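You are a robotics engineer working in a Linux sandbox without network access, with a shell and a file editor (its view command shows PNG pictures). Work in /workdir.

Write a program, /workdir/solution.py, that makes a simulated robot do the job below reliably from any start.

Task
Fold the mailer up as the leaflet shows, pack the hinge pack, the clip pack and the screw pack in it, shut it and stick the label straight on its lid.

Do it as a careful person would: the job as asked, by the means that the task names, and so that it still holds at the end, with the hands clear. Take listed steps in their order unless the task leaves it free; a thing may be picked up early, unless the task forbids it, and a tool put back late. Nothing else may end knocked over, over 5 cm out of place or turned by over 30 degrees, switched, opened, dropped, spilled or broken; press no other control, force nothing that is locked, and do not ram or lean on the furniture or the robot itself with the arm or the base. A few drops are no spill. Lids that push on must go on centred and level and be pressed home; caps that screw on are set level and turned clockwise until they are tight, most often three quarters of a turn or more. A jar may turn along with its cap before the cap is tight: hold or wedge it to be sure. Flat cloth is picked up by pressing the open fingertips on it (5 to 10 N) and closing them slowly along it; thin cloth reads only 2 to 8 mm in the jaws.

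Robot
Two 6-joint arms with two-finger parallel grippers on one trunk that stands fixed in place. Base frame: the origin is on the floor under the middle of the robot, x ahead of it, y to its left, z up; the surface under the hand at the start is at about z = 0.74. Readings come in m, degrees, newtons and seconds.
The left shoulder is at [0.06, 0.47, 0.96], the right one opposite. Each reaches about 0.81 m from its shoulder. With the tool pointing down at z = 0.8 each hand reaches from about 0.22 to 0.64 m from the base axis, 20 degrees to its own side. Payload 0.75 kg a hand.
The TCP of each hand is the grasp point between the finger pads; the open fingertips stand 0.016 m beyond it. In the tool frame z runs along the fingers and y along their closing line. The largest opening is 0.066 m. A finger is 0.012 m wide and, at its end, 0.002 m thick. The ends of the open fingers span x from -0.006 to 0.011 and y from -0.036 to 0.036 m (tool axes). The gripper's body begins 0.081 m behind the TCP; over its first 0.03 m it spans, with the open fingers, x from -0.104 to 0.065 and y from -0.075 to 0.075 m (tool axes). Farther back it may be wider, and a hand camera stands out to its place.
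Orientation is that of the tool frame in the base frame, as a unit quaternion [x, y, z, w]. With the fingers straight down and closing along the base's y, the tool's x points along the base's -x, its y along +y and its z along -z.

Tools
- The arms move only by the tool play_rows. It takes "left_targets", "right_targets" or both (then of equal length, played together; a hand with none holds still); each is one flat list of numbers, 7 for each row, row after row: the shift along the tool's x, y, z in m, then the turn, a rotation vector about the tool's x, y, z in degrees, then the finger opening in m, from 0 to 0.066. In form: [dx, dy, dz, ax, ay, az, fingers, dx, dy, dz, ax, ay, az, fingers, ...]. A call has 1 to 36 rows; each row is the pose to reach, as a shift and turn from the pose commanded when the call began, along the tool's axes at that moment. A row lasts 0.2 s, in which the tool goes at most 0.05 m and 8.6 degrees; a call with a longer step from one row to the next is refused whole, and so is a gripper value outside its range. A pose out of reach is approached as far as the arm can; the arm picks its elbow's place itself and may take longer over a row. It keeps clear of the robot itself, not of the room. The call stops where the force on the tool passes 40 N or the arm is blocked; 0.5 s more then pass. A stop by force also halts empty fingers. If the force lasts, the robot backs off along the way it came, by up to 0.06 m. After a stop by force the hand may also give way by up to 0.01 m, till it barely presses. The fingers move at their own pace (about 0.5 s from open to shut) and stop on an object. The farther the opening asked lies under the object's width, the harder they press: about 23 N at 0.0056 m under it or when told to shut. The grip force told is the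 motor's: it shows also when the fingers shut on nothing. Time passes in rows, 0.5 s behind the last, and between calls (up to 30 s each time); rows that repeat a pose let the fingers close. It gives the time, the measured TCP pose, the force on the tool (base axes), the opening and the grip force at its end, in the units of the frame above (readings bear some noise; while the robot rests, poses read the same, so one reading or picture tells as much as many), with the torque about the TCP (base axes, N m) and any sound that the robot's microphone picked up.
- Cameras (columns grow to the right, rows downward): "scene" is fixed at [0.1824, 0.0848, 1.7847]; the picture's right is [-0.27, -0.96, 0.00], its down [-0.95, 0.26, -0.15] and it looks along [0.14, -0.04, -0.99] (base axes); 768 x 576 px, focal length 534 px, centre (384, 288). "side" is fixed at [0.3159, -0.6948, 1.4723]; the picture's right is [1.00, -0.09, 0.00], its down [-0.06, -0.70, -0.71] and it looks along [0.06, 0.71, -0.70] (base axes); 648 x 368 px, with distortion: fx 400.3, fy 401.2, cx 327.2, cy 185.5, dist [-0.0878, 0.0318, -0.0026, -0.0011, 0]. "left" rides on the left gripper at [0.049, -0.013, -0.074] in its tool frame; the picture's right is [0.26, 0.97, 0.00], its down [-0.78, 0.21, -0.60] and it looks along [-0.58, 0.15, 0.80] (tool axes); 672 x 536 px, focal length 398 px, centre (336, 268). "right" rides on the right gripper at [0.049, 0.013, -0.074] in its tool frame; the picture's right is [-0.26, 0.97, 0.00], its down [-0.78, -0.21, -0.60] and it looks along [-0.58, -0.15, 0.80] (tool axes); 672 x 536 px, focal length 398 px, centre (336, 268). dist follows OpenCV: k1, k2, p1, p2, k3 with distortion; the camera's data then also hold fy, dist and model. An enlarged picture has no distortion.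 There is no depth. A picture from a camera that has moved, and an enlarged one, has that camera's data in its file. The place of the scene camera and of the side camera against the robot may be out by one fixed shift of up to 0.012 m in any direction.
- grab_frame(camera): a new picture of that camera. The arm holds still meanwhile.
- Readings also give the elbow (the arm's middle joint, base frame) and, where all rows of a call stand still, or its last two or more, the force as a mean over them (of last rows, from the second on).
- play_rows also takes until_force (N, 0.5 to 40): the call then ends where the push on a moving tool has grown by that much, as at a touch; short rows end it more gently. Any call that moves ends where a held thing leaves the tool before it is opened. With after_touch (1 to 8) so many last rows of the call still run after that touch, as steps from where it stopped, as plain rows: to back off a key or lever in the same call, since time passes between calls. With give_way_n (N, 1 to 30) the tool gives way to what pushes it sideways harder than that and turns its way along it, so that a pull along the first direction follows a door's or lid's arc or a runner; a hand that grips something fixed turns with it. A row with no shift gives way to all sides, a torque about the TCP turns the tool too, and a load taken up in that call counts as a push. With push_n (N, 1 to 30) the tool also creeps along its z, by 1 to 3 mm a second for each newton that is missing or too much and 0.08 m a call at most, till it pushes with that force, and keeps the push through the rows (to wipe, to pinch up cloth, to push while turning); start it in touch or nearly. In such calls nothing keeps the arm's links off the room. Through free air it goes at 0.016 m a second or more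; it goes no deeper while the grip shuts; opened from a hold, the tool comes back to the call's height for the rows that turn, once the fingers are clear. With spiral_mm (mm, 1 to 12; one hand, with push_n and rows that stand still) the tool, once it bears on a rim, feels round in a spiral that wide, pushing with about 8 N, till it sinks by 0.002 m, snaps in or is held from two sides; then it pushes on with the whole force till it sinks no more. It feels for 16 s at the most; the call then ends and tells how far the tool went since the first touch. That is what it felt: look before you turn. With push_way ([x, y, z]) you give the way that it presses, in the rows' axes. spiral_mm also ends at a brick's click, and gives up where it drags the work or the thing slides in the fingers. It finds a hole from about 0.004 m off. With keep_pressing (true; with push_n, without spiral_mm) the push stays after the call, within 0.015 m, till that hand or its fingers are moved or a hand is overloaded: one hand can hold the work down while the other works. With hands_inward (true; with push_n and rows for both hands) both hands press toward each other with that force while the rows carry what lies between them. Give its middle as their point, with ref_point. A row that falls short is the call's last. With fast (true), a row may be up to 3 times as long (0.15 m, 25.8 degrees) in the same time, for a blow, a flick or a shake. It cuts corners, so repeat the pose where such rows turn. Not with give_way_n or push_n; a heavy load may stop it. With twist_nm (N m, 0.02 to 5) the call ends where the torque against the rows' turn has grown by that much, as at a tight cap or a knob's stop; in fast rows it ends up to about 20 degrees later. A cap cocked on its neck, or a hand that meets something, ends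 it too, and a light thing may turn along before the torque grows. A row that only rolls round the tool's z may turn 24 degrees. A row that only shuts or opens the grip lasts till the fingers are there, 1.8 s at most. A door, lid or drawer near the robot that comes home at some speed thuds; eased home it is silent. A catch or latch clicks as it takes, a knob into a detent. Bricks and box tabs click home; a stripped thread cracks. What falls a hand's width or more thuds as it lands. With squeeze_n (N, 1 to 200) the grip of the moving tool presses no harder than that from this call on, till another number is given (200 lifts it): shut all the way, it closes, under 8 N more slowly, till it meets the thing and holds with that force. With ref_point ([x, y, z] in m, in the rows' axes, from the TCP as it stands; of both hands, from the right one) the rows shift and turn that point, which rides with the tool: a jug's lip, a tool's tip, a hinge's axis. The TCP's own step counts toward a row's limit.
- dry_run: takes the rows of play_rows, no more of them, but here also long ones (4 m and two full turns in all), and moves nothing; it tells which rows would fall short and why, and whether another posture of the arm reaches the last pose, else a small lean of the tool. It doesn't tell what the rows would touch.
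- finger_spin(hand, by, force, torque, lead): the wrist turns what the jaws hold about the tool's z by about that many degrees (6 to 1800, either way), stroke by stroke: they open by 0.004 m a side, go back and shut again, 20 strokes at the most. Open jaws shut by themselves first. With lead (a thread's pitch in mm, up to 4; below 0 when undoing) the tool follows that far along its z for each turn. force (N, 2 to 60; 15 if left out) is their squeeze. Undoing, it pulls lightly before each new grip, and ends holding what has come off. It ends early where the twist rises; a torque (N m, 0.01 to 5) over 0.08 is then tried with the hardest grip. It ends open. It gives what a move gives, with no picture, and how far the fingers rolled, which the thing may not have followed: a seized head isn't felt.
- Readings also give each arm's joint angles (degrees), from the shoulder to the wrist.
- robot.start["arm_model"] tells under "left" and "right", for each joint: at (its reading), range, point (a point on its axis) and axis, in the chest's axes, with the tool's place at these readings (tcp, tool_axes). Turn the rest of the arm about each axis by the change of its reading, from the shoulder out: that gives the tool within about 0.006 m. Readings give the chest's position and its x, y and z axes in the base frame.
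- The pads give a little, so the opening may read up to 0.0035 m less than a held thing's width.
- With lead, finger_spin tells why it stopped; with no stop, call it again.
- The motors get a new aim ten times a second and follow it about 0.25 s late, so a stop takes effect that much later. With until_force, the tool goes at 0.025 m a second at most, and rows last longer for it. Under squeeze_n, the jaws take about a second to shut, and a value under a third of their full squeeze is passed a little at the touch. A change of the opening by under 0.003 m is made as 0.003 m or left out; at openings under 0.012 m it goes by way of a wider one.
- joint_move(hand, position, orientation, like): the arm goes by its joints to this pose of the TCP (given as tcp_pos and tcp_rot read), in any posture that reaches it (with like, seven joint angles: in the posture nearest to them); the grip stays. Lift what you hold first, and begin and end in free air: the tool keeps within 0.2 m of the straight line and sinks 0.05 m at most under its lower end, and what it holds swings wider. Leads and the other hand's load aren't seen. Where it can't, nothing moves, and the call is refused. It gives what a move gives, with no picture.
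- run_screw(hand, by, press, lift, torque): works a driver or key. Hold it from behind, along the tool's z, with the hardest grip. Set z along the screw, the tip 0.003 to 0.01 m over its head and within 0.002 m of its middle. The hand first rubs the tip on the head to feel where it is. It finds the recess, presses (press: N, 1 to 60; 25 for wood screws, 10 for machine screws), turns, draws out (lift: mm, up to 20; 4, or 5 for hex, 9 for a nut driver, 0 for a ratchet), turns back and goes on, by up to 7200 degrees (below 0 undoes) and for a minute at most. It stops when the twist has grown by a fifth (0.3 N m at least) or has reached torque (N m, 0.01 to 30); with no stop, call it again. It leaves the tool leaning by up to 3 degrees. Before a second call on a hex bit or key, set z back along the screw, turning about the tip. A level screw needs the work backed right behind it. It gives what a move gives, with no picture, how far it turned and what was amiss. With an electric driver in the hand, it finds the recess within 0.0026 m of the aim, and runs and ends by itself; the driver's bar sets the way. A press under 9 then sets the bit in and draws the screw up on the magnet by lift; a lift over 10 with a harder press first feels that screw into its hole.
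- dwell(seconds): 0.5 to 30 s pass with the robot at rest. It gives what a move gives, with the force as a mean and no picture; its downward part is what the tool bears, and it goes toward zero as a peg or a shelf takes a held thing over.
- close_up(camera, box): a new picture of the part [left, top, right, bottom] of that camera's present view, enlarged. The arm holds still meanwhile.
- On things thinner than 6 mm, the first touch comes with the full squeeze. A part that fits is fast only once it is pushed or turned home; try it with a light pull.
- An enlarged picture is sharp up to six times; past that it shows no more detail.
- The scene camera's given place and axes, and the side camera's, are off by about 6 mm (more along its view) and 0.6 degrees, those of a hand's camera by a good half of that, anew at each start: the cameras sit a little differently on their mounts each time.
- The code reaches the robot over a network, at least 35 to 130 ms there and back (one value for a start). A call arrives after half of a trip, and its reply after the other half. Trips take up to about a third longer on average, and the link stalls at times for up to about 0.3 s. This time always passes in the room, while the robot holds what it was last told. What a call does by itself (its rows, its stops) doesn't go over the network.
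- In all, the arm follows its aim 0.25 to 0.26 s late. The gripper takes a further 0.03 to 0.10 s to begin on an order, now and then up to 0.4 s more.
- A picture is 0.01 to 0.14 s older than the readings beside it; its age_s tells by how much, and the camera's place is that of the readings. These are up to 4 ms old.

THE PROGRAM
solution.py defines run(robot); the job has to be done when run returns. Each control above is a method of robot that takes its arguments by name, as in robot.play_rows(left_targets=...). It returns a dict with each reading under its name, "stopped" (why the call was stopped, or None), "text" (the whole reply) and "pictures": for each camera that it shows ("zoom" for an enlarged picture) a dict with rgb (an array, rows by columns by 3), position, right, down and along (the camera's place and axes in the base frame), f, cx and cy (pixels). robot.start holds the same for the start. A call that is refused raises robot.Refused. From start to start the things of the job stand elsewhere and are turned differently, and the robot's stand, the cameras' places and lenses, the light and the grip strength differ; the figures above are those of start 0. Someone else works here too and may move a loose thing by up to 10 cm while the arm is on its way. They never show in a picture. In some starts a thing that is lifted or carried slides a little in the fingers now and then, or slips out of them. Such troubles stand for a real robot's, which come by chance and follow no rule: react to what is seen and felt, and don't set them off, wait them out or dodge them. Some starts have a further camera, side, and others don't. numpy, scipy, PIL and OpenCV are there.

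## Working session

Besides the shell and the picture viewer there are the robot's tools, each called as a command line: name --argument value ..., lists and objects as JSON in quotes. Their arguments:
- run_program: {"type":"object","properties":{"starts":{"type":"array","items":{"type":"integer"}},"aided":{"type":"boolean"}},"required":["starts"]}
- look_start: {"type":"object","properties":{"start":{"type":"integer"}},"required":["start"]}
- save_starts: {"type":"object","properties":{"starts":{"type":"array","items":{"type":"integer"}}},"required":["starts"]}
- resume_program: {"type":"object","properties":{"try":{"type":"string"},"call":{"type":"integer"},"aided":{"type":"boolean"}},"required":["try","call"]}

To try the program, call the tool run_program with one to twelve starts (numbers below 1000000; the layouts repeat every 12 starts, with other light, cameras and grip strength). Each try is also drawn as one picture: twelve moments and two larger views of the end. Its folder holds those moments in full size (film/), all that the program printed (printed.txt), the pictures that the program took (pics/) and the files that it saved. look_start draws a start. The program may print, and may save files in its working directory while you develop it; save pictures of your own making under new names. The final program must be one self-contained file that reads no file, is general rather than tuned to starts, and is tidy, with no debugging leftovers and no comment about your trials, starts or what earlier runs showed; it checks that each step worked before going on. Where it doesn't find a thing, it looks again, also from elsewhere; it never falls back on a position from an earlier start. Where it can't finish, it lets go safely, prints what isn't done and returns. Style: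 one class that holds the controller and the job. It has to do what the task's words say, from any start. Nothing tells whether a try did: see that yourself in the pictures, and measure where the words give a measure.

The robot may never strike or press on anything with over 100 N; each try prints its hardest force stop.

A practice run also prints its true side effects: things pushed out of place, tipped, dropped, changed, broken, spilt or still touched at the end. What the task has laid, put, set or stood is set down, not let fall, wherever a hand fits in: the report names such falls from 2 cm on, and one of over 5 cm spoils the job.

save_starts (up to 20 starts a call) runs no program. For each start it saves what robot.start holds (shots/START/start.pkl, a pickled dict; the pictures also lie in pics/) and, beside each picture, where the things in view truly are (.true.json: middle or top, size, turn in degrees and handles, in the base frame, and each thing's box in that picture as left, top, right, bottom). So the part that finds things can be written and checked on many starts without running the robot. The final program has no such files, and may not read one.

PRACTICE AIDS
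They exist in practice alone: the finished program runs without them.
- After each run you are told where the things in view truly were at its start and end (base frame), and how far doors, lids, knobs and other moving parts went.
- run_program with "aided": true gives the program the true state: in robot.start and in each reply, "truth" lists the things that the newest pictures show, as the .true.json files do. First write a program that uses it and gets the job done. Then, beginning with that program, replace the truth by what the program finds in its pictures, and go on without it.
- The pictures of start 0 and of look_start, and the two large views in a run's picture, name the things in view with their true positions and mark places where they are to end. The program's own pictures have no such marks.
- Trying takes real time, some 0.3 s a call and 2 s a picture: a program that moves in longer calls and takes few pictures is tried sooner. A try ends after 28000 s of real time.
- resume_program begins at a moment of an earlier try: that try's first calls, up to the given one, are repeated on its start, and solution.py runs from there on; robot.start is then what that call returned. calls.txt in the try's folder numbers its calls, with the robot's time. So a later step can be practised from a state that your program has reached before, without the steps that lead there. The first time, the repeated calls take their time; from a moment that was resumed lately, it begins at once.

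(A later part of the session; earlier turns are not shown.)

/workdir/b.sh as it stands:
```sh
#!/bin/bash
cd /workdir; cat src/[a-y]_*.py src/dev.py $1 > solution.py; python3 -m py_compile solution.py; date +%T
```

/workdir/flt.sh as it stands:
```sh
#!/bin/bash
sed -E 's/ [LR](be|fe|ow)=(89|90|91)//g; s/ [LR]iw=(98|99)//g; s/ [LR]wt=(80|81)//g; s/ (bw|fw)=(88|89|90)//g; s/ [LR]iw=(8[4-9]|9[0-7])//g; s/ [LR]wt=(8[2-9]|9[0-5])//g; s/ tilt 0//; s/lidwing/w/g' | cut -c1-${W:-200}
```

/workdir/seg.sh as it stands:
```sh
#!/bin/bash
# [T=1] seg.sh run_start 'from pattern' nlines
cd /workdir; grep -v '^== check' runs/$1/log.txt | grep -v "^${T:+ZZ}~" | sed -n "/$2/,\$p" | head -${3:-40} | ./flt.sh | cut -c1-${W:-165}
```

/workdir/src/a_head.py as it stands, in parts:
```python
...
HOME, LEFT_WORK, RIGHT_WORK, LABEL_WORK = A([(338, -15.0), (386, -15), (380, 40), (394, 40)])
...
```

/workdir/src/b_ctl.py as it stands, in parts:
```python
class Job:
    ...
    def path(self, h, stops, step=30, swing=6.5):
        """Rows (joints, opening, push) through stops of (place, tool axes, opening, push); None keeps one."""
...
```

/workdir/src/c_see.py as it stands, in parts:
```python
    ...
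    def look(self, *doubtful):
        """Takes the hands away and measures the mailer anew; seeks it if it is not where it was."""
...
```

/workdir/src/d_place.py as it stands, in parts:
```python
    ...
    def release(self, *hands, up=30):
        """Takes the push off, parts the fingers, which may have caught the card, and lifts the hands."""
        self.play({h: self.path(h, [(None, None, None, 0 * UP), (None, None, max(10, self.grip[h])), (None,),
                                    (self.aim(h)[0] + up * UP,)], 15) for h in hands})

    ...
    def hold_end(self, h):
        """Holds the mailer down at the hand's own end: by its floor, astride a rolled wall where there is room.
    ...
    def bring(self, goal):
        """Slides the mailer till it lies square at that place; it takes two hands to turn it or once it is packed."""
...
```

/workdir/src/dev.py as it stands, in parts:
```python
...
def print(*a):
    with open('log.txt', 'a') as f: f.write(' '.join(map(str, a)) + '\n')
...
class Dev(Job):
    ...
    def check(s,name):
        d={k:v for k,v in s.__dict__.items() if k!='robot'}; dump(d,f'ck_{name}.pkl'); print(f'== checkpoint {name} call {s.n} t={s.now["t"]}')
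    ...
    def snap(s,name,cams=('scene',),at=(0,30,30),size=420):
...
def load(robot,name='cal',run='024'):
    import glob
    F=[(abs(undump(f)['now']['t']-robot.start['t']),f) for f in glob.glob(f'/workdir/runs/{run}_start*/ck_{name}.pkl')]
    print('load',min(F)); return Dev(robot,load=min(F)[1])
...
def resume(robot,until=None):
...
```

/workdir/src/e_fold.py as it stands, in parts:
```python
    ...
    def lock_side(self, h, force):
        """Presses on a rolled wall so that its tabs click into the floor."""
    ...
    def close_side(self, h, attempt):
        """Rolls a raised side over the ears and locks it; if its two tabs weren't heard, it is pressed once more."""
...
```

```bash
cd /workdir; cat src/c_see.py src/h_label.py
```

```text
    # ------------------------------------------------------------------ seeing the folded mailer
    def placed(self, state):
        """Axes, shift and flat outline of each panel in the base frame."""
        frame, origin = turn("z", state["yaw"]), A([state["x"], state["y"], self.table])
        return {key: (frame @ axes, origin + frame @ shift, shape) for key, (axes, shift, shape) in panels(state).items()}

    def sketch(self, view, state):
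        """The mailer as a view from above would show it: 1 on its faces and 2 on cut edges that face up."""
        image, parts = np.zeros(view.rgb.shape[:2], np.uint8), []
        for key, (axes, shift, shape) in self.placed(state).items():
            face = shape @ axes[:, :2].T + shift
            cuts = CUTS[key] @ axes.T + shift
            along = cuts[:, 1] - cuts[:, 0]
            upward = np.cross(along, axes[:, 2]) / norm(along)[:, None]
            upward *= np.sign(((cuts[:, 0] - face.mean(0)) * upward).sum(1))[:, None]
            parts.append((face[:, 2].max(), [face, face + 3 * axes[:, 2]], cuts[upward[:, 2] > 0.6]))
        for _, faces, cuts in sorted(parts, key=lambda part: part[0]):
            for face in np.round(16 * view.pixel(A(faces)) - 8).astype(np.int32):
                cv2.fillPoly(image, [face], 1, shift=4)
            cv2.polylines(image, np.round(16 * view.pixel(cuts) - 8).astype(np.int32), False, 2, 2, shift=4)
        return image

    def hidden(self, view):
        """The part of a view that the arms hide."""
        if view.hand:
            return self.finger_mask(view, 7)
        mask = np.zeros(view.rgb.shape[:2], np.uint8)
        for h in HANDS:
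            q = self.joints(h)
            (place, tool), links = self.true_pose(h, q), chain(h, q + self.zero[h])[1][1:4]
            wider = np.outer([1, 1, 1, 0, 0, 0, 0], [0, self.opening(h) / 2, 0]) + 5
            parts = [place + A(list(product(*zip(low - more, high + more)))) @ tool.T for (low, high), more in zip(HAND_BOXES, wider)]
            parts += [(ends[:, None] + 110 * (CUBE - UP / 2)).reshape(-1, 3) for ends in (links[:2], links[1:])]
            for part in parts:
                cv2.fillConvexPoly(mask, cv2.convexHull(view.pixel(part).clip(-9999, 9999).astype(np.int32)), 1)
        return mask

    def evidence(self, view):
        """Per pixel: what speaks for a face of the card and for the dashes of a cut edge; what is hidden; how brown it is."""
        red, blue, hidden = view.soft[..., 0], view.soft[..., 2], self.hidden(view)
        ground = view.point(np.moveaxis(np.indices(red.shape)[::-1], 0, -1).astype(float), self.table)
        warmth = (red - blue) / (red + blue + 10)
        rough = (self.cardness(view.soft) > 0.5) & ((abs(ground[..., :2] - [400, 0]) < [250, 480]).all(-1) | bool(view.hand))
        if rough.mean() < 0.003:
            raise Trouble("the mailer is not to be seen")
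        card, table = np.median(warmth[rough]), np.median(warmth[~rough])
        brown = (warmth - table) / (card - table)
        face = np.clip((brown - 0.68) / 0.3, -0.5, 0.5) * rough - 0.5 * ~rough
        grey = view.soft.mean(2)
        dashes = np.sqrt(cv2.cornerMinEigenVal(grey, 5).clip(0)) / (cv2.blur(grey, (7, 7)) + 25)
        return face * (hidden == 0), cv2.GaussianBlur(dashes, (0, 0), 1.2) * rough / 0.012, hidden, brown.clip(0, 1)

    def refine(self, view, evidence, state, expected, spread):
        """Draws the mailer's outline and cut edges onto those in the view; also gives the share of its outline found."""
        (_, dashes, hidden, brown), keys = evidence, list(state)

        def rim(values, offset=0):
            axes, shift, _ = zip(*self.placed(dict(zip(keys, values))).values())
            axes, shift = A(axes)[RIM_PANEL], A(shift)[RIM_PANEL]
            return (axes @ (RIM + offset * UP)[..., None])[..., 0] + shift, (axes @ RIM_ALONG[..., None])[..., 0], axes[..., 2]

        def misfit(values):
            error = ((view.pixel(rim(values, offset)[0]) - at) * normal).sum(1)[good]
            return np.r_[np.arcsinh(error / leeway) / 2, (values - [expected[k] for k in keys]) / [spread[k] for k in keys]]

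        values = A([state[key] for key in keys])
        for reach in (9, 5, 3.5):
            image, (points, along, thick) = self.sketch(view, dict(zip(keys, values))), rim(values)
            across = unit(np.cross(along, points - view.place))
            drawn = [map_coordinates(image, view.pixel(points + k * across).T[::-1] - 0.5, order=0) for k in (-2.8, 0, 2.8)]
            shown = map_coordinates(hidden, view.pixel(points).T[::-1] - 0.5, order=0) == 0
            outward = across * np.where(drawn[2] == 0, 1, -1)[:, None]
            cut, outline = drawn[1] == 2, (drawn[0] == 0) != (drawn[2] == 0)
            offset = 1.5 * np.sign((thick * outward).sum(1))[:, None]
            edge = view.edges(brown, rim(values, offset)[0], along, outward, reach)
            offset *= ~cut[:, None]
            ridge = view.edges(dashes, points, along, outward, reach, ridge=True)
            at, normal, leeway = np.where(cut[:, None], ridge[0], edge[0]), edge[1], reach / 4
            good = np.where(cut, ridge[2] > 1.5, outline & (edge[2] > 0.13)) & shown
            values = least_squares(misfit, values, max_nfev=5).x
        return dict(zip(keys, values)), (edge[2] > 0.13)[outline & shown].sum() / ((outline & shown).sum() + 1)

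    def fit(self, view, doubtful=()):
        """Fits the mailer's frame and creases to a view and tells how well; the doubtful creases may be at any angle."""
        evidence = face, dashes, hidden, _ = self.evidence(view)
        cut = (np.maximum(face, 0) + np.minimum(dashes, 2.5) - 0.8) * (hidden == 0)
        area, creases = (norm(self.origin - view.place) / view.f) ** 2, self.folds
        state = expected = {"x": self.origin[0], "y": self.origin[1], "yaw": self.yaw, **creases}
        spread = {**dict.fromkeys(creases, 1.5), "front": 6, "back": 6, "x": 30, "y": 30, "yaw": 30}
        choices = {key: [side_folds(key[1], angles) for angles in SIDE_STATES] if key[0] == "outer"
                   else LID_STATES if key == "lid"
                   else [{key: a} for a in np.arange(-30 if key[0] in EARS else 0, 120, 2.0)] for key in doubtful}
        spread.update({key: 30 for choice in choices.values() for key in choice[0]})
        if self.locked:             # a rolled side holds the walls upright
            spread.update(front=1.5, back=3)
            choices.update(front=[], back=[])

        def score(state):
            image = self.sketch(view, state)
            strain = sum(4 * abs(state[key] - angle) / spread[key] for key, angle in creases.items())
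            return area * (face[image == 1].sum() + cut[image == 2].sum()) - strain

        for step in (8, 4, 4, 2):
            for key in (key for key in state if spread[key] > 2):
                changes = [{key: state[key] + way * step / (1 + (key == "yaw"))} for way in (0, -1, 1)]
                state = max(({**state, **change} for change in changes + choices.get(key, []) * (step > 2)), key=score)
        for side in (-1, 1):
            if state["outer", side] > 72:       # a side stands that steep only when it is rolled
                state.update(side_folds(side, SIDE_STATES[-1]))
                creases.update(side_folds(side, SIDE_STATES[-1]))
                spread.update(side_folds(side, [1.5] * 3))
        expected = {key: state[key] if spread[key] > 6 else value for key, value in expected.items()}
        state, share = self.refine(view, evidence, state, expected, spread)
        self.origin, self.yaw = A([state.pop("x"), state.pop("y"), self.table]), state.pop("yaw")
        self.folds = {key: state[key] if spread[key] > 2 else angle for key, angle in creases.items()}
        return share

    def seek_mailer(self, about):
        """Finds the mailer, as far as it is folded, anywhere on the table and within a quarter turn of that yaw."""
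        view = self.scene_view()
        face = self.evidence(view)[0]
        card = cv2.morphologyEx((face > 0).astype(np.uint8), cv2.MORPH_CLOSE, np.ones((5, 5), np.uint8))
        _, _, sizes, middles = cv2.connectedComponentsWithStats(card)
        seen, found = view.point(middles[1 + sizes[1:, 4].argmax()], self.table + 30), []
        for yaw in np.arange(-90, 90, 5.0) + about:
            state = {"x": seen[0], "y": seen[1], "yaw": yaw, **self.folds}
            drawn = view.point(np.argwhere(self.sketch(view, state)).mean(0)[::-1], self.table + 30)
            state["x"], state["y"] = (2 * seen - drawn)[:2]
            gain = face[self.sketch(view, state) > 0].sum() * (1 - abs(yaw - about) / 1200)
            found.append((gain, state["x"], state["y"], wrap(yaw)))
        _, x, y, self.yaw = max(found)
        self.origin = A([x, y, self.table])

    def look(self, *doubtful):
        """Takes the hands away and measures the mailer anew; seeks it if it is not where it was."""
        self.park(*HANDS)
        folds, yaw, results = self.folds, self.yaw, []
        for about, self.folds, more in ((None, folds, ()), (yaw, folds, ()), (yaw, folds, ("front", "back")),
                                        (yaw, self.seen, ("front", "back")), (yaw + 180, folds, ())):
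            if about is not None:
                self.seek_mailer(about)
            view = self.scene_view(self.world([0, 40, 30]), 600)
            results.append((self.fit(view, (*doubtful, *more)), self.origin, self.yaw, self.folds))
            if results[-1][0] > 0.75:
                break
        share, self.origin, self.yaw, self.folds = max(results, key=lambda result: result[0])
        if share < 0.6:
            raise Trouble("the mailer is not as it should be")
        self.seen = dict(self.folds)

    def check_place(self):
        """Makes sure, past the hands, that the mailer still lies where it was."""
        known = origin, yaw, _ = self.origin, self.yaw, self.folds
        share = self.fit(self.scene_view(self.world([0, 40, 30]), 600))
        moved = share < 0.5 or norm(self.origin - origin) > 7 or abs(self.yaw - yaw) > 4
        self.origin, self.yaw, self.folds = known
        if moved:
            raise Trouble("the mailer has been moved")

    def view_room(self):
        """Notes the post bin and the label feeder as things to keep clear of."""
        view, inside = self.scene_view(), True
        for height in (35, 90):
            colours, grid = self.plan_view(view, self.table + height, 14)
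            red, green, blue = np.moveaxis(colours, -1, 0)
            inside = inside & (green - blue > 0.55 * (green + 15)) & (red > 0.95 * green) & (grid[..., 0] > 520)
        rim = grid[cv2.morphologyEx(inside.astype(np.uint8), cv2.MORPH_OPEN, np.ones((2, 2), np.uint8)) > 0]
        x, y, _, yaw = self.find_label()[:4]
        feeder = A(list(product(range(-60, 61, 15), range(-20, 101, 15), [40, FEEDER_HEIGHT]))) @ turn("z", yaw).T
        self.room = np.vstack([ROOM, feeder + [x, y, self.table]]
                              + [np.c_[rim, np.full(len(rim), self.table + height)] for height in (35, 90)])

    # ------------------------------------------------------------------ the label
    def seek_label(self, view):
        """Where a view best shows a white label on a dark feeder, its free end towards the robot; as a label pose."""
        colours, grid = self.plan_view(view, self.table + FEEDER_HEIGHT, 2.5)
        white = np.log(cv2.morphologyEx(colours.min(2), cv2.MORPH_CLOSE, np.ones((5, 5), np.uint8)) + 15)
        shown = colours.any(2)
        white = cv2.copyMakeBorder(np.where(shown, white, np.median(white[shown])), *[45] * 4, cv2.BORDER_REPLICATE)
        near = np.uint8((abs(grid - [470, -380]) < [190, 200]).all(-1))     # within the right hand's reach
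        offsets, best = np.moveaxis(np.mgrid[-45:46, -45:46], 0, -1) * 2.5, (-np.inf,)
        for yaw in range(-175, 0, 5):
            x, y = np.moveaxis(offsets @ turn("z", yaw)[:2, :2], -1, 0)
            label = (abs(x) < 28) & (abs(y) < 41)
            parts = (x > 33) & (x < 55) & (abs(y - 25) < 38), (x < -33) & (x > -55) & (abs(y - 25) < 38), (abs(x) < 50) & (abs(y - 68) < 22)
            light, *dark = (cv2.matchTemplate(white, np.float32(part / part.sum()), cv2.TM_CCORR) for part in (label, *parts))
            _, score, _, (j, i) = cv2.minMaxLoc(light - np.max(dark, 0), near)
            best = max(best, (score, *grid[i, j], yaw))
        self.cost = best[0]
        return A([*best[1:3], self.table + FEEDER_HEIGHT, best[3], 0, 0])

    @staticmethod
    def label_axes(pose):
        return turn("z", pose[3]) @ turn("x", -pose[4]) @ turn("y", pose[5])

    def fit_label(self, view, guess, spread, start=-50):
        """Fits the label's pose (base place, yaw, dip, roll) to its outline from `start` along it on; None if it isn't there."""
        scale = view.f / norm(guess[:3] - view.place)
        white = np.log(cv2.morphologyEx(view.soft[..., 2], cv2.MORPH_CLOSE, np.ones((2 * int(1.5 * scale) + 3,) * 2, np.uint8)) + 15)
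        rim, out = LABEL_RIM[LABEL_RIM[:, 1] > start], LABEL_OUT[LABEL_RIM[:, 1] > start]

        def misfit(pose):
            error = ((view.pixel(pose[:3] + rim @ self.label_axes(pose).T) - at) * normal).sum(1)[fall > 0.1]
            return np.r_[np.arcsinh(error / (reach / 6)), (pose - guess) / spread]

        pose = guess
        for reach in np.maximum(3, scale * A([14, 10, 5, 2, 1])):
            axes = self.label_axes(pose)
            at, normal, fall = view.edges(white, pose[:3] + rim @ axes.T, np.cross(UP, out) @ axes.T, out @ axes.T, reach)
            pose = least_squares(misfit, pose, max_nfev=20).x
        self.cost = (abs(misfit(pose)[:-6]) < 1.7).sum() / len(rim)
        return pose if (abs(misfit(pose)[:-6]) < 1.7).sum() > 0.55 * len(rim) else None

    def label_on_feeder(self, view):
        pose = self.seek_label(view)
        return self.fit_label(view if view.hand else self.scene_view(pose[:3], 260), pose, A([8, 8, 0.5, 8, 0.5, 0.5]))

    def find_label(self):
        """The label's pose on its feeder, by the scene camera or else by the right hand's from several places."""
        for view in self.looks("right", (400, -570), (300, -360)):
            pose = self.label_on_feeder(view)
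            if pose is not None:
                return pose
        raise Trouble("the label is not on its feeder")

    def take_label(self, h):
        """Grips the label by the end that stands out over its feeder and peels it off.

        The jaws come on from the inner side, and more steeply where the wrist would else meet the arm's own foot."""
        def grasp(x, y, z, opening=None):
            axes = turn("z", pose[3] - self.yaw)
            return self.local(pose[:3]) + axes @ [x, y, z], axes @ pointing(90, pitch, 90), opening

        pose = self.find_label()
        for pitch in range(28, 53, 4):
            wrists = [self.world(place - 216 * tool[:, 2]) for place, tool, _ in (grasp(-25, -50, 0), grasp(0, -29, 0))]
            if norm(A(wrists)[:, :2] - [60, -470]).min() > 128:
                break
        print('label', pose, self.cost, pitch)
        self.rebend(h, -1)
        self.fly(**{h: grasp(-25, -50, 44, 66)})
        self.settle(h, within=2)
        pose = self.fit_label(self.hand_view(h), pose, A([8, 8, 8, 3, 3, 3]))
        if pose is None:
            raise Trouble("the hand's camera does not show the label")
        print('label', pose, self.cost)
        self.go(h, grasp(-54, -32, 36, 30), grasp(-54, -30, 2), step=14)
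        self.settle(h, within=1.5)
        self.go(h, grasp(0, -29, 2), step=9)
        self.settle(h, within=1.2)
        self.go(h, (None, None, 0), (None,), (None,), squeeze_n=15)
        self.go(h, *[grasp(0, y, z) for y, z in ((-26, 12), (-20, 30), (-13, 60), (-13, 95))], step=6)

    def aim_label(self, h):
        """Holds the label over its place on the lid, steering by the scene camera."""
        place, yaw, bias = LABEL_PLACE + [0, -16, 50], 0, np.zeros(3)
        self.fly(**{h: (place + 30 * UP, pointing(90, 28, 90))})
        for _ in range(5):
            self.go(h, (place, pointing(90 + yaw, 28, 90)), step=12)
            self.settle(h)
            self.fit(self.scene_view(self.world([0, 0, 30]), 420))
            tip, tool = self.pose(h)
            guess = np.r_[self.world(tip + 23 * tool[:, 2] - 2.5 * UP) + bias, self.yaw + yaw, 35, 0]
            pose = self.fit_label(self.scene_view(guess[:3], 240), guess, A([8, 8, 1, 5, 1, 1]), -12)
            if pose is None:
                if self.label_on_feeder(self.scene_view()) is not None:
                    raise Trouble("the label has stayed on its feeder")
                continue
            far = self.local(pose[:3] + 42.5 * self.label_axes(pose)[:, 1])
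            miss, askew = (LABEL_PLACE + [0, 41, 0] - far) * [1, 1, 0], wrap(self.yaw - pose[3])
            print('aim', pose, self.cost, miss, askew); self.ang()
            if norm(miss) < 2 and abs(askew) < 0.8:
                return
            bias += pose[:3] - guess[:3]
            place, yaw = (far + miss + turn("z", askew) @ (tip - far)) * [1, 1, 0] + place * UP, yaw + askew

    def lay_label(self, h):
        """Lays the label down from its far edge on; the other hand holds it there while the finger is drawn out."""
        over = self.aim(h)[0] * [1, 1, 0] + LABEL_PLACE * UP
        self.go(h, *[(over + [0, y, z],) for y, z in ((0, 37), (-4, 30), (-8.5, 21), (-11, 12), (-12, 6))], step=3)
        self.press(8, **{OTHER[h]: (LABEL_PLACE + [0, 18, 3], pointing(90 + 90 * SIDE[OTHER[h]], 62))})
        self.go(h, (None, None, 7), (None,), (over + [0, -22, 8],), step=3)
        self.go(h, (over + [0, -34, 12],), step=5)
        self.go(h, (over + [25, -34, 30],), (over + [60, -22, 80],), step=15)
        self.release(OTHER[h], up=70)

    def dab_label(self, h):
        """Presses the label down all over; rubbing would shift the mailer."""
        tool = pointing(90, 84)
        self.fly(**{h: (LABEL_PLACE + [0, 34, 30], tool, 0)})
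        for opening, places in ((0, (34, 11, -11, -34)), (44, (-35, -12, 12, 35))):
            for y in places:
                above = LABEL_PLACE + [0, y, 12]
                self.go(h, (above, tool, opening), (None,), step=12)
                self.settle(h, within=2.5)
                self.go(h, (above - 12 * UP,), (None, None, None, -11 * UP), *[(None,)] * 5, (None, None, None, 0 * UP), (above,), step=6)
        self.go(h, (above + 50 * UP,))

    def labelled(self):
        """Whether the label lies straight on the lid, clear of its edges."""
        guess = np.r_[self.world(LABEL_PLACE), self.yaw, 0, 0]
        pose = self.fit_label(self.scene_view(guess[:3], 240), guess, A([8, 8, 0.5, 5, 1, 1]))
        print('labelled', None if pose is None else (self.local(pose[:3]), wrap(pose[3] - self.yaw)), self.cost)
        return pose is not None and abs(wrap(pose[3] - self.yaw)) < 4 and abs(self.local(pose[:3])[1] - LABEL_PLACE[1]) < 9

    def stick_label(self):
        self.take_label("right")
        self.aim_label("right")
        self.lay_label("right")
```

```bash
cd /workdir; grep -l ' locked box' runs/*/log.txt | tail -12; for f in $(grep -l ' locked box' runs/*/log.txt | tail -8); do echo "-- $f"; grep -E ' (pushed|locked|pinched) box|^clicks|click' $f | sed -E 's/ (L|R)(be|fe)=[-0-9]+//g' | cut -c1-170 | head -14; done
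```

```text
runs/094_start10/log.txt
runs/094_start6/log.txt
runs/094_start7/log.txt
runs/094_start8/log.txt
runs/094_start9/log.txt
runs/096_start8/log.txt
runs/098_start8/log.txt
runs/104_start36/log.txt
runs/106_start36/log.txt
-- runs/094_start6/log.txt
  #26 pinched box [ 1. -1.  1.] 0 tilt 0  fw=90 Liw=103 Low=90 Lwt=77
  #27 pushed box [ 1. -1.  1.] 0 tilt 0  fw=90 Liw=101 Low=90 Lwt=79
TEXT 403 613.8 heard: click, click
  #28 locked box [ 1. -1.  1.] 0 tilt 0  Liw=99 Llidwing=7 Low=90 Lwt=80
clicks 2
  #42 pinched box [1. 1. 1.] 0 tilt 0  Liw=99 Low=90 Lwt=80 Riw=103 Row=90 Rwt=78
TEXT 513 793.9 heard: click, click
  #43 pushed box [ 1. -0.  1.] 0 tilt 0  Liw=99 Low=90 Lwt=80 Riw=100 Row=90 Rwt=80
  #44 locked box [ 1. -0.  1.] 0 tilt 0  Liw=99 Low=90 Lwt=80 Riw=99 Row=90 Rwt=80
clicks 2
  #65 pinched box [ 3. -3.  1.] 3 tilt 0  fw=90 Llidwing=92 lid=56 Riw=85 Rlidwing=105 Row=90 Rwt=95 tuckflap=110
  #76 pinched box [1. 1. 1.] -1 tilt 0  fw=90 Llidwing=92 lid=56 Riw=84 Rlidwing=101 Row=90 Rwt=95 tuckflap=115
  #90 pinched box [1. 1. 1.] 0 tilt 0  fw=90 Llidwing=92 lid=56 Riw=86 Rlidwing=95 Row=90 Rwt=93 tuckflap=118
-- runs/094_start7/log.txt
  #26 pinched box [-0.  4.  1.] 1 tilt 0  fw=87 Liw=108 Low=90 Lwt=72
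TEXT 367 562.4 heard: click, click
  #27 pushed box [-0.  4.  1.] 1 tilt 0  fw=87 Liw=100 Low=90 Lwt=80
  #28 locked box [-0.  4.  1.] 1 tilt 0  Liw=99 Llidwing=7 Low=90 Lwt=81
clicks 2
TEXT 482 751.1 heard: click, click
  #44 pinched box [1. 5. 1.] 1 tilt 0  Liw=98 Low=90 Lwt=81 Riw=99 Row=90 Rwt=81
  #45 pushed box [1. 5. 1.] 1 tilt 0  Liw=98 Low=90 Lwt=81 Riw=99 Row=90 Rwt=81
  #46 locked box [1. 5. 1.] 1 tilt 0  Liw=98 Low=90 Lwt=81 Riw=88 Row=90 Rwt=92
clicks 2
  #76 pinched box [ 4. -5.  1.] 0 tilt 0  fw=90 Llidwing=91 lid=58 Riw=84 Rlidwing=110 Row=89 Rwt=95 tuckflap=116
  #86 pinched box [1. 5. 1.] 0 tilt 0  fw=90 Llidwing=91 lid=56 Riw=85 Rlidwing=100 Row=90 Rwt=95 tuckflap=117
  #95 pinched box [1. 4. 1.] 0 tilt 0  bw=90 fw=89 lid=78 Riw=85 Rlidwing=93 Row=90 Rwt=95 tuckflap=98
-- runs/094_start8/log.txt
  #26 pinched box [-5. -7.  2.] 1 tilt 0  fw=89 Liw=121 Low=90 Lwt=58
  #27 pushed box [-5. -7.  2.] 1 tilt 0  fw=89 Liw=120 Low=90 Lwt=60
  #28 locked box [-5. -7.  2.] 1 tilt 0  Liw=87 Llidwing=6 Low=49 Lwt=35
clicks 0
-- runs/094_start9/log.txt
  #26 pinched box [4. 3. 1.] 0 tilt 0  fw=87 Liw=101 Low=90 Lwt=80
TEXT 397 617.1 heard: click, click
  #27 pushed box [4. 3. 1.] 0 tilt 0  fw=87 Liw=100 Low=90 Lwt=80
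  #28 locked box [5. 3. 1.] 0 tilt 0  Liw=99 Llidwing=7 Low=90 Lwt=80
clicks 2
TEXT 512 811.1 heard: click, click
  #42 pinched box [3. 4. 1.] 0 tilt 0  Liw=99 Low=90 Lwt=81 Riw=99 Row=90 Rwt=82
  #43 pushed box [3. 4. 1.] 0 tilt 0  Liw=99 Low=90 Lwt=81 Riw=99 Row=90 Rwt=82
  #44 locked box [3. 4. 1.] 0 tilt 0  Liw=99 Low=90 Lwt=81 Riw=96 Row=90 Rwt=83
clicks 2
  #70 pinched box [5. 3. 2.] 0 tilt 0  fw=90 Llidwing=95 lid=52 Riw=85 Rlidwing=103 Row=90 Rwt=95 tuckflap=116
  #79 pinched box [3. 4. 1.] 0 tilt 0  bw=91 fw=90 lid=75 Riw=85 Rlidwing=100 Row=90 Rwt=95 tuckflap=68
  #91 pinched box [4. 3. 1.] 0 tilt 0  bw=91 fw=90 lid=75 Riw=85 Rlidwing=100 Row=90 Rwt=95 tuckflap=68
  #104 pinched box [6. 2. 1.] 0 tilt 0  fw=90 Llidwing=95 lid=59 Riw=84 Rlidwing=108 Row=89 Rwt=95 tuckflap=116
-- runs/096_start8/log.txt
  #13 pinched box [-5. -6.  2.] 2 tilt 0  fw=89 Liw=122 Low=90 Lwt=58
  #14 pushed box [-5. -6.  2.] 2 tilt 0  fw=89 Liw=119 Low=90 Lwt=60
  #15 locked box [-5. -6.  2.] 2 tilt 0  Liw=88 Llidwing=6 Low=49 Lwt=35
clicks 0
  #21 pinched box [-6. -5.  2.] 1 tilt 0  fw=88 Liw=120 Low=90 Lwt=59
  #22 pushed box [-6. -5.  2.] 1 tilt 0  fw=88 Liw=119 Low=90 Lwt=60
  #23 locked box [-5. -5.  2.] 1 tilt 0  Liw=87 Llidwing=6 Low=49 Lwt=36
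clicks 0
  #30 pinched box [-5. -6.  2.] 2 tilt 0  fw=88 Liw=121 Low=90 Lwt=59
  #31 pushed box [-5. -6.  2.] 2 tilt 0  fw=88 Liw=119 Low=90 Lwt=61
  #32 locked box [-5. -7.  2.] 2 tilt 0  fw=88 Liw=86 Llidwing=6 Low=50 Lwt=36
clicks 0
  #38 pinched box [-6. -7.  2.] 2 tilt 0  fw=87 Liw=121 Low=90 Lwt=59
  #39 pushed box [-6. -7.  2.] 2 tilt 0  fw=87 Liw=119 Low=90 Lwt=60
-- runs/098_start8/log.txt
  #12 pinched box [-4. -6.  2.] 2 tilt 0  fw=88 Liw=107 Low=90 Lwt=73
TEXT 390 615.8 heard: click, click
  #13 pushed box [-4. -6.  2.] 2 tilt 0  fw=88 Liw=100 Low=90 Lwt=80
  #14 locked box [-4. -6.  2.] 2 tilt 0  Liw=98 Llidwing=6 Low=90 Lwt=81
clicks 2
-- runs/104_start36/log.txt
  #10 pinched box [ 4. -7.  2.] 0 tilt 0  fw=82 Liw=111 Low=90 Lwt=69
  #11 pushed box [ 4. -7.  2.] 0 tilt 0  fw=82 Liw=110 Low=90 Lwt=70
  #12 locked box [ 4. -7.  2.] 0 tilt 0  Liw=74 Llidwing=6 Low=48 Lwt=46
clicks 0
  #18 pinched box [ 3. -7.  2.] 0 tilt 0  fw=83 Liw=112 Low=90 Lwt=68
  #19 pushed box [ 3. -7.  2.] 0 tilt 0  fw=83 Liw=111 Low=90 Lwt=69
  #20 locked box [ 3. -7.  2.] 0 tilt 0  Liw=75 Llidwing=6 Low=47 Lwt=46
clicks 0
  #26 pinched box [ 3. -8.  3.] 1 tilt 0  fw=84 Liw=113 Low=90 Lwt=67
  #27 pushed box [ 3. -8.  2.] 1 tilt 0  fw=84 Liw=111 Low=90 Lwt=69
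  #28 locked box [ 3. -8.  2.] 1 tilt 0  Liw=75 Llidwing=6 Low=49 Lwt=46
clicks 0
-- runs/106_start36/log.txt
  #6 pinched box [ 3. -6.  2.] 0 tilt 0  fw=87 Liw=108 Low=90 Lwt=72
TEXT 369 606.9 heard: click, click
  #7 pushed box [ 3. -6.  2.] 0 tilt 0  fw=87 Liw=100 Low=90 Lwt=80
  #8 locked box [ 3. -7.  2.] 0 tilt 0  Liw=99 Llidwing=6 Low=90 Lwt=80
clicks 2
```

```bash
cd /workdir; python3 - <<'E'
import pickle,sys
sys.path.insert(0,'dev')
d=pickle.load(open('runs/127_start86/ck_end.pkl','rb'))
for n,t in d['T'].items():
    if 'mailer' in n and ('wall' in n or n=='mailer' or 'lid' in n or 'tuck' in n): print(n,{k:v for k,v in t.items() if k not in('box',)})
E
ls runs/116_start86 | grep -v -E '^(ck_|g0|s0)'; cat runs/116_start86/printed.txt | head
```

```text
mailer {'name': 'mailer', 'centre': [0.39, 0.042, 0.741], 'size': [0.196, 0.108, 0.003], 'yaw': -86.0, 'tilt': 0, 'foot_top_z': [0.74, 0.743], 't': 1392.8}
mailer right wall top {'name': 'mailer right wall top', 'centre': [0.397, -0.053, 0.796], 'moves': 'turns', 'axis': [-1.0, -0.07, 0.0], 'pivot': [0.397, -0.057, 0.796], 'now': 94.1, 'shut_open': [90.0, 0.0], 't': 1392.8}
mailer right inner wall {'name': 'mailer right inner wall', 'centre': [0.396, -0.049, 0.769], 'handles': [[0.396, -0.049, 0.75]], 'moves': 'turns', 'axis': [-1.0, -0.07, 0.0], 'pivot': [0.396, -0.05, 0.796], 'now': 85.2, 'shut_open': [90.0, 0.0], 't': 1384.4}
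mailer right outer wall {'name': 'mailer right outer wall', 'centre': [0.397, -0.057, 0.769], 'moves': 'turns', 'axis': [-1.0, -0.07, 0.0], 'pivot': [0.397, -0.056, 0.741], 'now': 89.5, 'shut_open': [90.0, 0.0], 't': 1384.4}
mailer right lid wing {'name': 'mailer right lid wing', 'centre': [0.396, -0.041, 0.775], 'handles': [[0.386, -0.038, 0.756]], 'moves': 'turns', 'axis': [1.0, 0.07, 0.04], 'pivot': [0.398, -0.045, 0.794], 'now': 101.7, 'shut_open': [90.0, 0.0], 't': 1384.4}
mailer front wall {'name': 'mailer front wall', 'centre': [0.336, 0.038, 0.769], 'moves': 'turns', 'axis': [-0.07, 1.0, 0.0], 'pivot': [0.336, 0.038, 0.741], 'now': 89.4, 'shut_open': [90.0, 0.0], 't': 1390.2}
mailer lid {'name': 'mailer lid', 'centre': [0.39, 0.042, 0.794], 'moves': 'turns', 'axis': [0.07, -1.0, 0.0], 'pivot': [0.443, 0.046, 0.796], 'now': 91.5, 'shut_open': [90.0, 0.0], 't': 1392.8}
mailer back wall {'name': 'mailer back wall', 'centre': [0.443, 0.046, 0.769], 'moves': 'turns', 'axis': [0.07, -1.0, 0.0], 'pivot': [0.444, 0.046, 0.741], 'now': 91.0, 'shut_open': [90.0, 0.0], 't': 1390.2}
mailer tuck flap {'name': 'mailer tuck flap', 'centre': [0.339, 0.038, 0.768], 'handles': [[0.339, 0.038, 0.752]], 'moves': 'turns', 'axis': [0.07, -1.0, 0.0], 'pivot': [0.338, 0.038, 0.792], 'now': 88.0, 'shut_open': [90.0, 0.0], 't': 1390.2}
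mailer left lid wing {'name': 'mailer left lid wing', 'centre': [0.384, 0.125, 0.774], 'handles': [[0.374, 0.122, 0.756]], 'moves': 'turns', 'axis': [-1.0, -0.07, -0.04], 'pivot': [0.386, 0.129, 0.794], 'now': 98.7, 'shut_open': [90.0, 0.0], 't': 1392.8}
mailer left wall top {'name': 'mailer left wall top', 'centre': [0.383, 0.137, 0.797], 'moves': 'turns', 'axis': [1.0, 0.07, 0.0], 'pivot': [0.382, 0.14, 0.796], 'now': 81.1, 'shut_open': [90.0, 0.0], 't': 1392.8}
mailer left outer wall {'name': 'mailer left outer wall', 'centre': [0.383, 0.14, 0.769], 'moves': 'turns', 'axis': [1.0, 0.07, 0.0], 'pivot': [0.383, 0.14, 0.741], 'now': 89.6, 'shut_open': [90.0, 0.0], 't': 1392.8}
mailer left inner wall {'name': 'mailer left inner wall', 'centre': [0.383, 0.133, 0.771], 'handles': [[0.383, 0.132, 0.751]], 'moves': 'turns', 'axis': [1.0, 0.07, 0.0], 'pivot': [0.383, 0.133, 0.798], 'now': 98.1, 'shut_open': [90.0, 0.0], 't': 1392.8}
calls.txt
film
film.png
log.txt
pics
printed.txt
solution.py
```

```bash
cd /workdir; grep '^=====' runs/116_start86/log.txt runs/116_start91/log.txt | cut -c1-80 | grep -E 'inner|screw'; cat dev/t2.py; cat > dev/t4.py <<'E'
def main(robot):
    j=resume(robot); j.skip=None
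    j.bring(LEFT_WORK); j.hold_end("right")
    j.close_side("left",0)
    j.ang('after15')
    for f in (19,23):
        j.lock_side("left",f); j.ang('after%d'%f)
    j.release("right",up=60); j.look(("outer",-1))
    j.snap('end',size=400); j.check('end')
E
./b.sh dev/t4.py; T=1 W=170 ./seg.sh 116_start83 '===== the right inner wall 0' 50 | tail -32
```

```text
runs/116_start86/log.txt:===== the left inner wall 0 348 588.7
runs/116_start86/log.txt:===== the right inner wall 0 472 855.6
runs/116_start86/log.txt:===== the screw pack 0 557 1017.8
runs/116_start91/log.txt:===== the left inner wall 0 320 553.6
runs/116_start91/log.txt:===== the right inner wall 0 423 786.7
runs/116_start91/log.txt:===== the screw pack 0 498 903.8
runs/116_start91/log.txt:===== the screw pack 1 519 937.5
def main(robot):
    j=resume(robot); j.skip=None
    def rep(n):
        j.look(); j.locate(n); print('rel',n,j.local(j.packs[n][0]).round(1),j.stowed(n))
    n='hinge pack'; rep(n)
    old=PACKS[n]
    PACKS[n]=(*old[:3],(40,-8)); j.venture(lambda:j.slide_pack('left',n)); rep(n)
    PACKS[n]=old; j.venture(lambda:j.slide_pack('left',n)); rep(n)
    j.until='screw'
    n='clip pack'; old=PACKS[n]
    PACKS[n]=(*old[:3],(-49,-8)); j.locate(n); j.stow("left",n); rep(n)
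    PACKS[n]=old; j.venture(lambda:j.slide_pack('left',n)); rep(n)
    j.snap('end',size=400)
00:14:28
Trouble with the right inner wall: stopped in row 6 (left hand): the force on the tool passed its limit at 40 N (the readings are from after the stop); the commanded pose
~ 493 t=849.5 l p=[-101.2  -17.4   86.4] e=[2.3 3.3 9.2] F=[0. 0. 0.] op=66
~ 494 t=852.3 r p=[ 95.9 -26.1  75.9] e=[ 1.9 -1.9 -2.2] F=[0. 0. 0.] op=40
     fit 0.682 [377.4  35.8] -88.9 front=90 back=87 outerR=90 topR=90 innerR=90
     fit 0.993 [377.2  36.3] -89.0 front=90 back=88 outerR=90 topR=90 innerR=90
===== the right inner wall 1 500 858.7
~ 502 t=865.4 l p=[-104.4  -15.7    9.1] e=[-1.4 -1.7 -1.9] F=[0. 0. 0.] op=60
~ 503 t=866.2 l p=[-104.3  -15.3   10.3] e=[-1.3 -1.3 -0.7] F=[0. 0. 0.] op=60
~ 504 t=867.0 l p=[-100.2  -12.3   13.2] e=[2.8 1.7 2.2] F=[0. 0. 0.] op=60
~ 505 t=867.7 l p=[-101.2  -12.4   12. ] e=[1.8 1.6 1. ] F=[0. 0. 0.] op=60
~ 506 t=868.5 l p=[-105.4  -13.5   11.8] e=[-2.4  0.5  0.8] F=[0. 0. 0.] op=60
~ 507 t=870.3 l p=[-106.1  -14.7    3.1] e=[-3.1 -0.7  0.1] F=[  0.   0. -20.] op=59
~ 509 t=873.8 l p=[-106.1  -14.9    3.1] e=[-3.1 -0.9  0.1] F=[  0.   0. -20.] op=59 | r p=[ 94.8 -12.2  71.4] e=[1.8 1.8 1.4] F=[0. 0. 0.] op=0
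~ 510 t=874.5 l p=[-106.1  -14.9    3.1] e=[-3.1 -0.9  0.1] F=[  0.   0. -20.] op=59 | r p=[ 93.5 -14.9  68.9] e=[ 0.5 -0.9 -1.1] F=[0. 0. 0.] op=0
~ 511 t=875.3 l p=[-106.2  -14.9    3.1] e=[-3.2 -0.9  0.1] F=[  0.   0. -20.] op=59 | r p=[ 91.2 -14.1  70. ] e=[-1.8 -0.1 -0. ] F=[0. 0. 0.] op=0
~ 512 t=876.2 l p=[-106.2  -14.9    3.1] e=[-3.2 -0.9  0.1] F=[  0.   0. -20.] op=59 | r p=[ 91.7 -13.3  71.7] e=[-1.3  0.7  1.7] F=[0. 0. 0.] op=0
~ 513 t=877.0 l p=[-106.2  -14.9    3.1] e=[-3.2 -0.9  0.1] F=[  0.   0. -20.] op=59 | r p=[ 91.  -12.3  71.7] e=[-2.   1.7  1.7] F=[0. 0. 0.] op=0
~ 514 t=880.0 l p=[-106.1  -14.8    3. ] e=[-3.1 -0.8  0. ] F=[  0.   0. -20.] op=59 | r p=[ 94.1 -13.7  57.9] e=[ 1.1  0.3 -0.1] F=[  0.   0. -20.] op=0
~ 515 t=883.0 l p=[-106.1  -14.9    3. ] e=[-3.1 -0.9 -0. ] F=[  0.   0. -20.] op=59 | r p=[ 91.3 -15.  115.6] e=[-1.7 -1.  -2.4] F=[0. 0. 0.] op=10
clicks 2
~ 516 t=886.1 l p=[-103.6  -15.9   84. ] e=[-0.6 -1.9 -1. ] F=[0. 0. 0.] op=60
     fit 0.989 [377.1  36.4] -89.0 front=90 back=88 outerR=90 topR=90 innerR=90
locate hinge pack (array([438.65, 334.26, 739.65]), np.float64(-30.339306524066824), array([70, 42, 17])) 7.135869181585493
===== the hinge pack 0 520 888.6
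seen hinge pack (array([439.44, 333.61, 739.65]), np.float64(149.8113345247485), array([70, 42, 17])) 2.262563567740133 [ 0.79 -0.65  0.  ]
~ 525 t=894.4 l p=[-295.6   68.5   31. ] e=[ 0.5  0.7 -1. ] F=[0. 0. 0.] op=63
~ 526 t=895.6 l p=[-295.4   68.7    3.9] e=[ 0.7  0.9 -2.1] F=[0. 0. 0.] op=63
~ 527 t=897.8 l p=[-295.4   69.7    3.7] e=[ 0.7  2.  -2.3] F=[0. 0. 0.] op=41
~ 528 t=899.0 l p=[-295.9   69.5   38.7] e=[ 0.2  1.7 -1.3] F=[0. 0. 0.] op=41
~ 529 t=905.6 l p=[-269.8  -42.8   53.6] e=[ 0.2  2.2 -1.4] F=[0. 0. 0.] op=41
~ 530 t=907.2 l p=[-179.8  -40.6   84.1] e=[ 0.2 -0.6 -2.7] F=[0. 0. 0.] op=41
     fit 0.993 [377.   36.4] -89.0 front=90 back=88
```

```bash
cd /workdir; T=1 W=170 ./seg.sh 116_start83 '===== the right inner wall 0' 20 | tail -8;  grep -n 'STOP' runs/116_start83/log.txt runs/116_start91/log.txt | cut -c1-260; T=1 W=170 ./seg.sh 116_start91 '===== the screw pack 0' 22; sed -n '490,494p' runs/116_start83/calls.txt | cut -c1-200
```

```text
~ 489 t=841.2 l p=[-102.7  -14.1    2.7] e=[ 0.3 -0.1 -0.3] F=[  0.   0. -20.] op=59 | r p=[ 94.9 -17.5  12.2] e=[ 2.9 -0.5  0.2] F=[0. 0. 0.] op=9
~ 490 t=842.2 l p=[-102.7  -14.1    2.7] e=[ 0.3 -0.1 -0.3] F=[  0.   0. -20.] op=59 | r p=[ 94.9 -17.4  12. ] e=[ 2.9 -0.4  0. ] F=[0. 0. 0.] op=9
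TEXT 491 844.6 heard: click, click
~ 491 t=844.6 l p=[-102.6  -14.2    2.7] e=[ 0.4 -0.2 -0.3] F=[  0.   0. -20.] op=59 | r p=[ 94.9 -20.1   2.3] e=[ 2.9 -3.1 -9.7] F=[  0.   0. -16.] op=9
STOP 492 stopped in row 6 (left hand): the force on the tool passed its limit at 40 N (the readings are from after the stop); the commanded pose is now the measured one
~ 492 t=846.8 l p=[-102.4  -14.6    2.5] e=[0. 0. 0.] F=[0. 0. 0.] op=60 | r p=[ 93.8 -19.3   3.2] e=[0. 0. 0.] F=[0. 0. 0.] op=30
Trouble with the right inner wall: stopped in row 6 (left hand): the force on the tool passed its limit at 40 N (the readings are from after the stop); the commanded pose
~ 493 t=849.5 l p=[-101.2  -17.4   86.4] e=[2.3 3.3 9.2] F=[0. 0. 0.] op=66
runs/116_start83/log.txt:371:STOP 492 stopped in row 6 (left hand): the force on the tool passed its limit at 40 N (the readings are from after the stop); the commanded pose is now the measured one
runs/116_start91/log.txt:317:STOP 433 stopped in row 7 (right hand): the held thing left the tool; the commanded pose is now the measured one
runs/116_start91/log.txt:385:STOP 512 stopped in row 1 (left hand): the force on the tool passed its limit at 40 N (the readings are from after the stop); the commanded pose is now the measured one
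===== the screw pack 0 498 903.8
seen screw pack (array([284.56, 275.5 , 739.68]), np.float64(88.54438799322661), array([55, 36, 17])) 6.64018473131385 [ 0.23 -0.21  0.  ]
~ 503 t=910.6 l p=[-239.3  -91.8    6.2] e=[-0.2  0.1  0.2] F=[0. 0. 0.] op=57
~ 504 t=913.4 l p=[-238.7  -92.     6. ] e=[ 0.4 -0.2 -0. ] F=[0. 0. 0.] op=35
~ 505 t=915.1 l p=[-237.9  -92.6   40.7] e=[ 1.2 -0.7  0.7] F=[0. 0. 0.] op=35
~ 506 t=920.0 l p=[-269.7  -45.    54.9] e=[ 0.3 -0.  -0.1] F=[0. 0. 0.] op=35
~ 507 t=921.6 l p=[-181.4  -40.9   81.8] e=[-1.4 -0.9 -1.4] F=[0. 0. 0.] op=35
     fit 0.975 [377.2  36.8] -89.8 front=90 back=87
~ 509 t=924.7 l p=[ -4.3 -10.8  76.3] e=[-1.3 -0.8 -0.9] F=[0. 0. 0.] op=35
~ 510 t=926.1 l p=[-3.7  5.4 33. ] e=[-0.7 -0.6 -0.2] F=[0. 0. 0.] op=35
~ 511 t=927.7 l p=[-3.6  5.8  8.9] e=[-0.6 -0.2 -0.3] F=[ 0.  0. -3.] op=35
STOP 512 stopped in row 1 (left hand): the force on the tool passed its limit at 40 N (the readings are from after the stop); the commanded pose is now the measured one
~ 512 t=928.5 l p=[-4.   5.5  7.5] e=[0. 0. 0.] F=[0. 0. 0.] op=42
Trouble with the screw pack: stopped in row 1 (left hand): the force on the tool passed its limit at 40 N (the readings are from after the stop); the commanded pose is no
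~ 513 t=931.1 l p=[ -3.5 -14.3  78.2] e=[-0.3 -0.2 -1.2] F=[0. 0. 0.] op=52
     fit 0.978 [377.8  36. ] -89.6 front=90 back=87
locate screw pack (array([387.24,  41.25, 739.68]), np.float64(0.2701908336391827), array([55, 36, 17])) 0.7918217984398718
===== the screw pack 1 519 937.5
~ 521 t=941.9 r p=[ 86.2 -28.   68.8] e=[ 0.2 -0.  -0.2] F=[0. 0. 0.] op=30
~ 522 t=943.7 r p=[ 85.  -28.8  62.1] e=[-1.  -0.8  1.1] F=[ -1.3   0.  -16. ] op=30
~ 524 t=949.6 l p=[-6.6  9.5 27. ] e=[-1.4  0.  -1. ] F=[0. 0. 0.] op=0 | r p=[ 84.9 -28.8  62.2] e=[-1.1 -0.8  1.2] F=[ -1.3   0.  -16. ] op=30
~ 525 t=950.4 l p=[-4.6  9.  27.5] e=[ 0.6 -0.5 -0.5] F=[0. 0. 0.] op=0 | r p=[ 84.9 -28.9  62.2] e=[-1.1 -0.9  1.2] F=[ -1.3   0.  -16. ] op=30
490 842.2 s play_rows
491 844.6 s play_rows
492 846.8 s play_rows
493 849.5 s play_rows
494 852.3 s play_rows
```

resume_program --try "116_start86" --call 348 --aided true

```text
start 86: the program ran to its end; ended at 687 s after 71 calls; force stops 0; side effects: none; picture: runs/128_start86/film.png
truly, at the start (base frame, m): mailer middle [0.362, 0.025, 0.741], turned -60.0 degrees; hinge pack middle [0.578, 0.421, 0.748], turned 56.0 degrees; mailer inside top [0.366, 0.027, 0.743], turned -60.0 degrees; clip pack middle [0.495, 0.289, 0.748], turned 142.0 degrees; screw pack middle [0.389, 0.27, 0.748], turned 108.0 degrees; label middle [0.368, -0.345, 0.815], turned -82.0 degrees; mailer right front ear middle [0.352, -0.118, 0.741], turned to -0.0 degrees (shut 90.0, open 0.0); mailer front wall middle [0.292, -0.016, 0.741], turned to 0.0 degrees (shut 90.0, open 0.0); mailer right outer wall middle [0.425, -0.084, 0.741], turned to -0.0 degrees (shut 90.0, open 0.0); mailer right wall top middle [0.44, -0.111,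 0.741], turned to 0.0 degrees (shut 90.0, open 0.0); mailer right inner wall middle [0.456, -0.137, 0.741], turned to 0.0 degrees (shut 90.0, open 0.0); mailer right back ear middle [0.491, -0.038, 0.741], turned to 0.0 degrees (shut 90.0, open 0.0); mailer back wall middle [0.433, 0.066, 0.741], turned to -0.0 degrees (shut 90.0, open 0.0); mailer left lid wing middle [0.45, 0.199, 0.741], turned to 0.0 degrees (shut 90.0, open 0.0); mailer left front ear middle [0.234, 0.088, 0.741], turned to -0.0 degrees (shut 90.0, open 0.0); mailer left outer wall middle [0.299, 0.134, 0.741], turned to -0.0 degrees (shut 90.0, open 0.0)
truly, at the end (base frame, m): mailer middle [0.382, -0.026, 0.741], turned -88.0 degrees; hinge pack middle [0.578, 0.421, 0.748], turned 56.0 degrees; mailer inside top [0.386, -0.026, 0.743], turned -88.0 degrees; clip pack middle [0.495, 0.289, 0.748], turned 142.0 degrees; screw pack middle [0.381, 0.351, 0.748], turned 108.0 degrees; label middle [0.368, -0.345, 0.815], turned -82.0 degrees; label feeder middle [0.408, -0.34, 0.777], turned -82.0 degrees; mailer right inner wall middle [0.39, -0.213, 0.742], turned to 0.1 degrees (shut 90.0, open 0.0); mailer right lid wing middle [0.444, -0.13, 0.85], turned to 0.1 degrees (shut 90.0, open 0.0); mailer right front ear middle [0.323, -0.145, 0.768], turned to -25.1 degrees (shut 90.0, open 0.0); mailer right wall top middle [0.389, -0.183, 0.742], turned to -0.1 degrees (shut 90.0, open 0.0); mailer right outer wall middle [0.388, -0.152, 0.742], turned to 0.2 degrees (shut 90.0, open 0.0); mailer left lid wing middle [0.433, 0.083, 0.85], turned to 6.5 degrees (shut 90.0, open 0.0); mailer right back ear middle [0.446, -0.141, 0.768], turned to -10.3 degrees (shut 90.0, open 0.0); mailer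 left wall top middle [0.378, 0.069, 0.797], turned to 81.0 degrees (shut 90.0, open 0.0); mailer left front ear middle [0.348, 0.068, 0.768], turned to 89.5 degrees (shut 90.0, open 0.0)
truly, parts that move: mailer right front ear turns from 90 (shut) to 0 (open) degrees: -0 at the start, -49.3 to -0 on the way, -25.1 at the end; mailer front wall turns from 90 (shut) to 0 (open) degrees: 0 at the start, 0 to 152.1 on the way, 90.3 at the end; mailer right outer wall turns from 90 (shut) to 0 (open) degrees: -0 at the start, -0 to 0.2 on the way, 0.2 at the end; mailer right wall top turns from 90 (shut) to 0 (open) degrees: 0 at the start, -0.2 to 0 on the way, -0.1 at the end; mailer right inner wall turns from 90 (shut) to 0 (open) degrees: 0 at the start, 0 to 0.1 on the way, 0.1 at the end; mailer right back ear turns from 90 (shut) to 0 (open) degrees: 0 at the start, -10.3 to 0.1 on the way, -10.3 at the end; mailer back wall turns from 90 (shut) to 0 (open) degrees: -0 at the start, -0.1 to 146.6 on the way, 86.7 at the end; mailer left lid wing turns from 90 (shut) to 0 (open) degrees: 0 at the start, -0.9 to 31.9 on the way, 6.5 at the end
```

```bash
cd /workdir; grep -E ' box|^clicks|click|F=\[ *-?0\. +-?0\. +-(15|19|23)' runs/128_start86/log.txt | sed -E 's/ (L|R)(be|fe)=[-0-9]+//g' | cut -c1-190
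```

```text
  #1  box [ 0. -0.  1.] 0 tilt 0  fw=90 Liw=14 Llidwing=-1 Lwt=46
  #2  box [ 1. -0.  1.] 0 tilt 0  fw=92 Liw=14 Low=48 Lwt=46
  #3 rolled box [ 1. -0.  1.] 0 tilt 0  fw=90 Liw=23 Low=91 Lwt=86
  #4 down box [ 1. -0.  1.] 0 tilt 0  fw=90 Liw=58 Low=90 Lwt=98
  #5 pinched box [2. 1. 1.] -1 tilt 0  fw=90 Liw=109 Low=90 Lwt=71
TEXT 383 648.3 heard: click, click
  #6 pushed box [2. 1. 1.] -1 tilt 0  fw=90 Liw=100 Low=90 Lwt=81
~ 389 t=656.0 l p=[-94.2 -14.6  57.8] e=[-1.2 -0.6 -0.2] F=[  0.   0. -15.] op=0 | r p=[ 81.4 -14.9   2.1] e=[ 1.4 -0.9 -0.9] F=[  0.   0. -18.] op=0
  #7 locked box [ 2. -0.  1.] -1 tilt 0  Liw=98 Llidwing=6 Low=90 Lwt=81
clicks 2
  #8 after15 box [ 2. -0.  1.] -1 tilt 0  fw=90 Liw=98 Llidwing=6 Low=90 Lwt=81
~ 397 t=664.4 l p=[-94.1 -14.7  57.8] e=[-1.1 -0.7 -0.2] F=[  0.   0. -19.] op=0 | r p=[ 81.4 -15.    2.1] e=[ 1.4 -1.  -0.9] F=[  0.   0. -18.] op=0
  #9 locked box [ 2. -0.  1.] -1 tilt 0  Liw=98 Llidwing=6 Low=90 Lwt=81
  #10 after19 box [ 2. -0.  1.] -1 tilt 0  fw=90 Liw=98 Llidwing=6 Low=90 Lwt=81
~ 409 t=676.2 l p=[-95.  -14.4  57.9] e=[-2.  -0.4 -0.1] F=[  0.   0. -23.] op=0 | r p=[ 81.4 -15.    2.1] e=[ 1.4 -1.  -0.9] F=[  0.   0. -18.] op=0
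  #11 locked box [ 2. -0.  1.] -1 tilt 0  Liw=98 Llidwing=6 Low=90 Lwt=81
  #12 after23 box [ 2. -0.  1.] -1 tilt 0  fw=90 Liw=98 Llidwing=6 Low=90 Lwt=81
  #13 look box [ 1. -0.  1.] 0 tilt 0  Llidwing=6 Lwt=81
  #14 end box [ 1. -0.  1.] 0 tilt 0  Llidwing=6 Lwt=81
```

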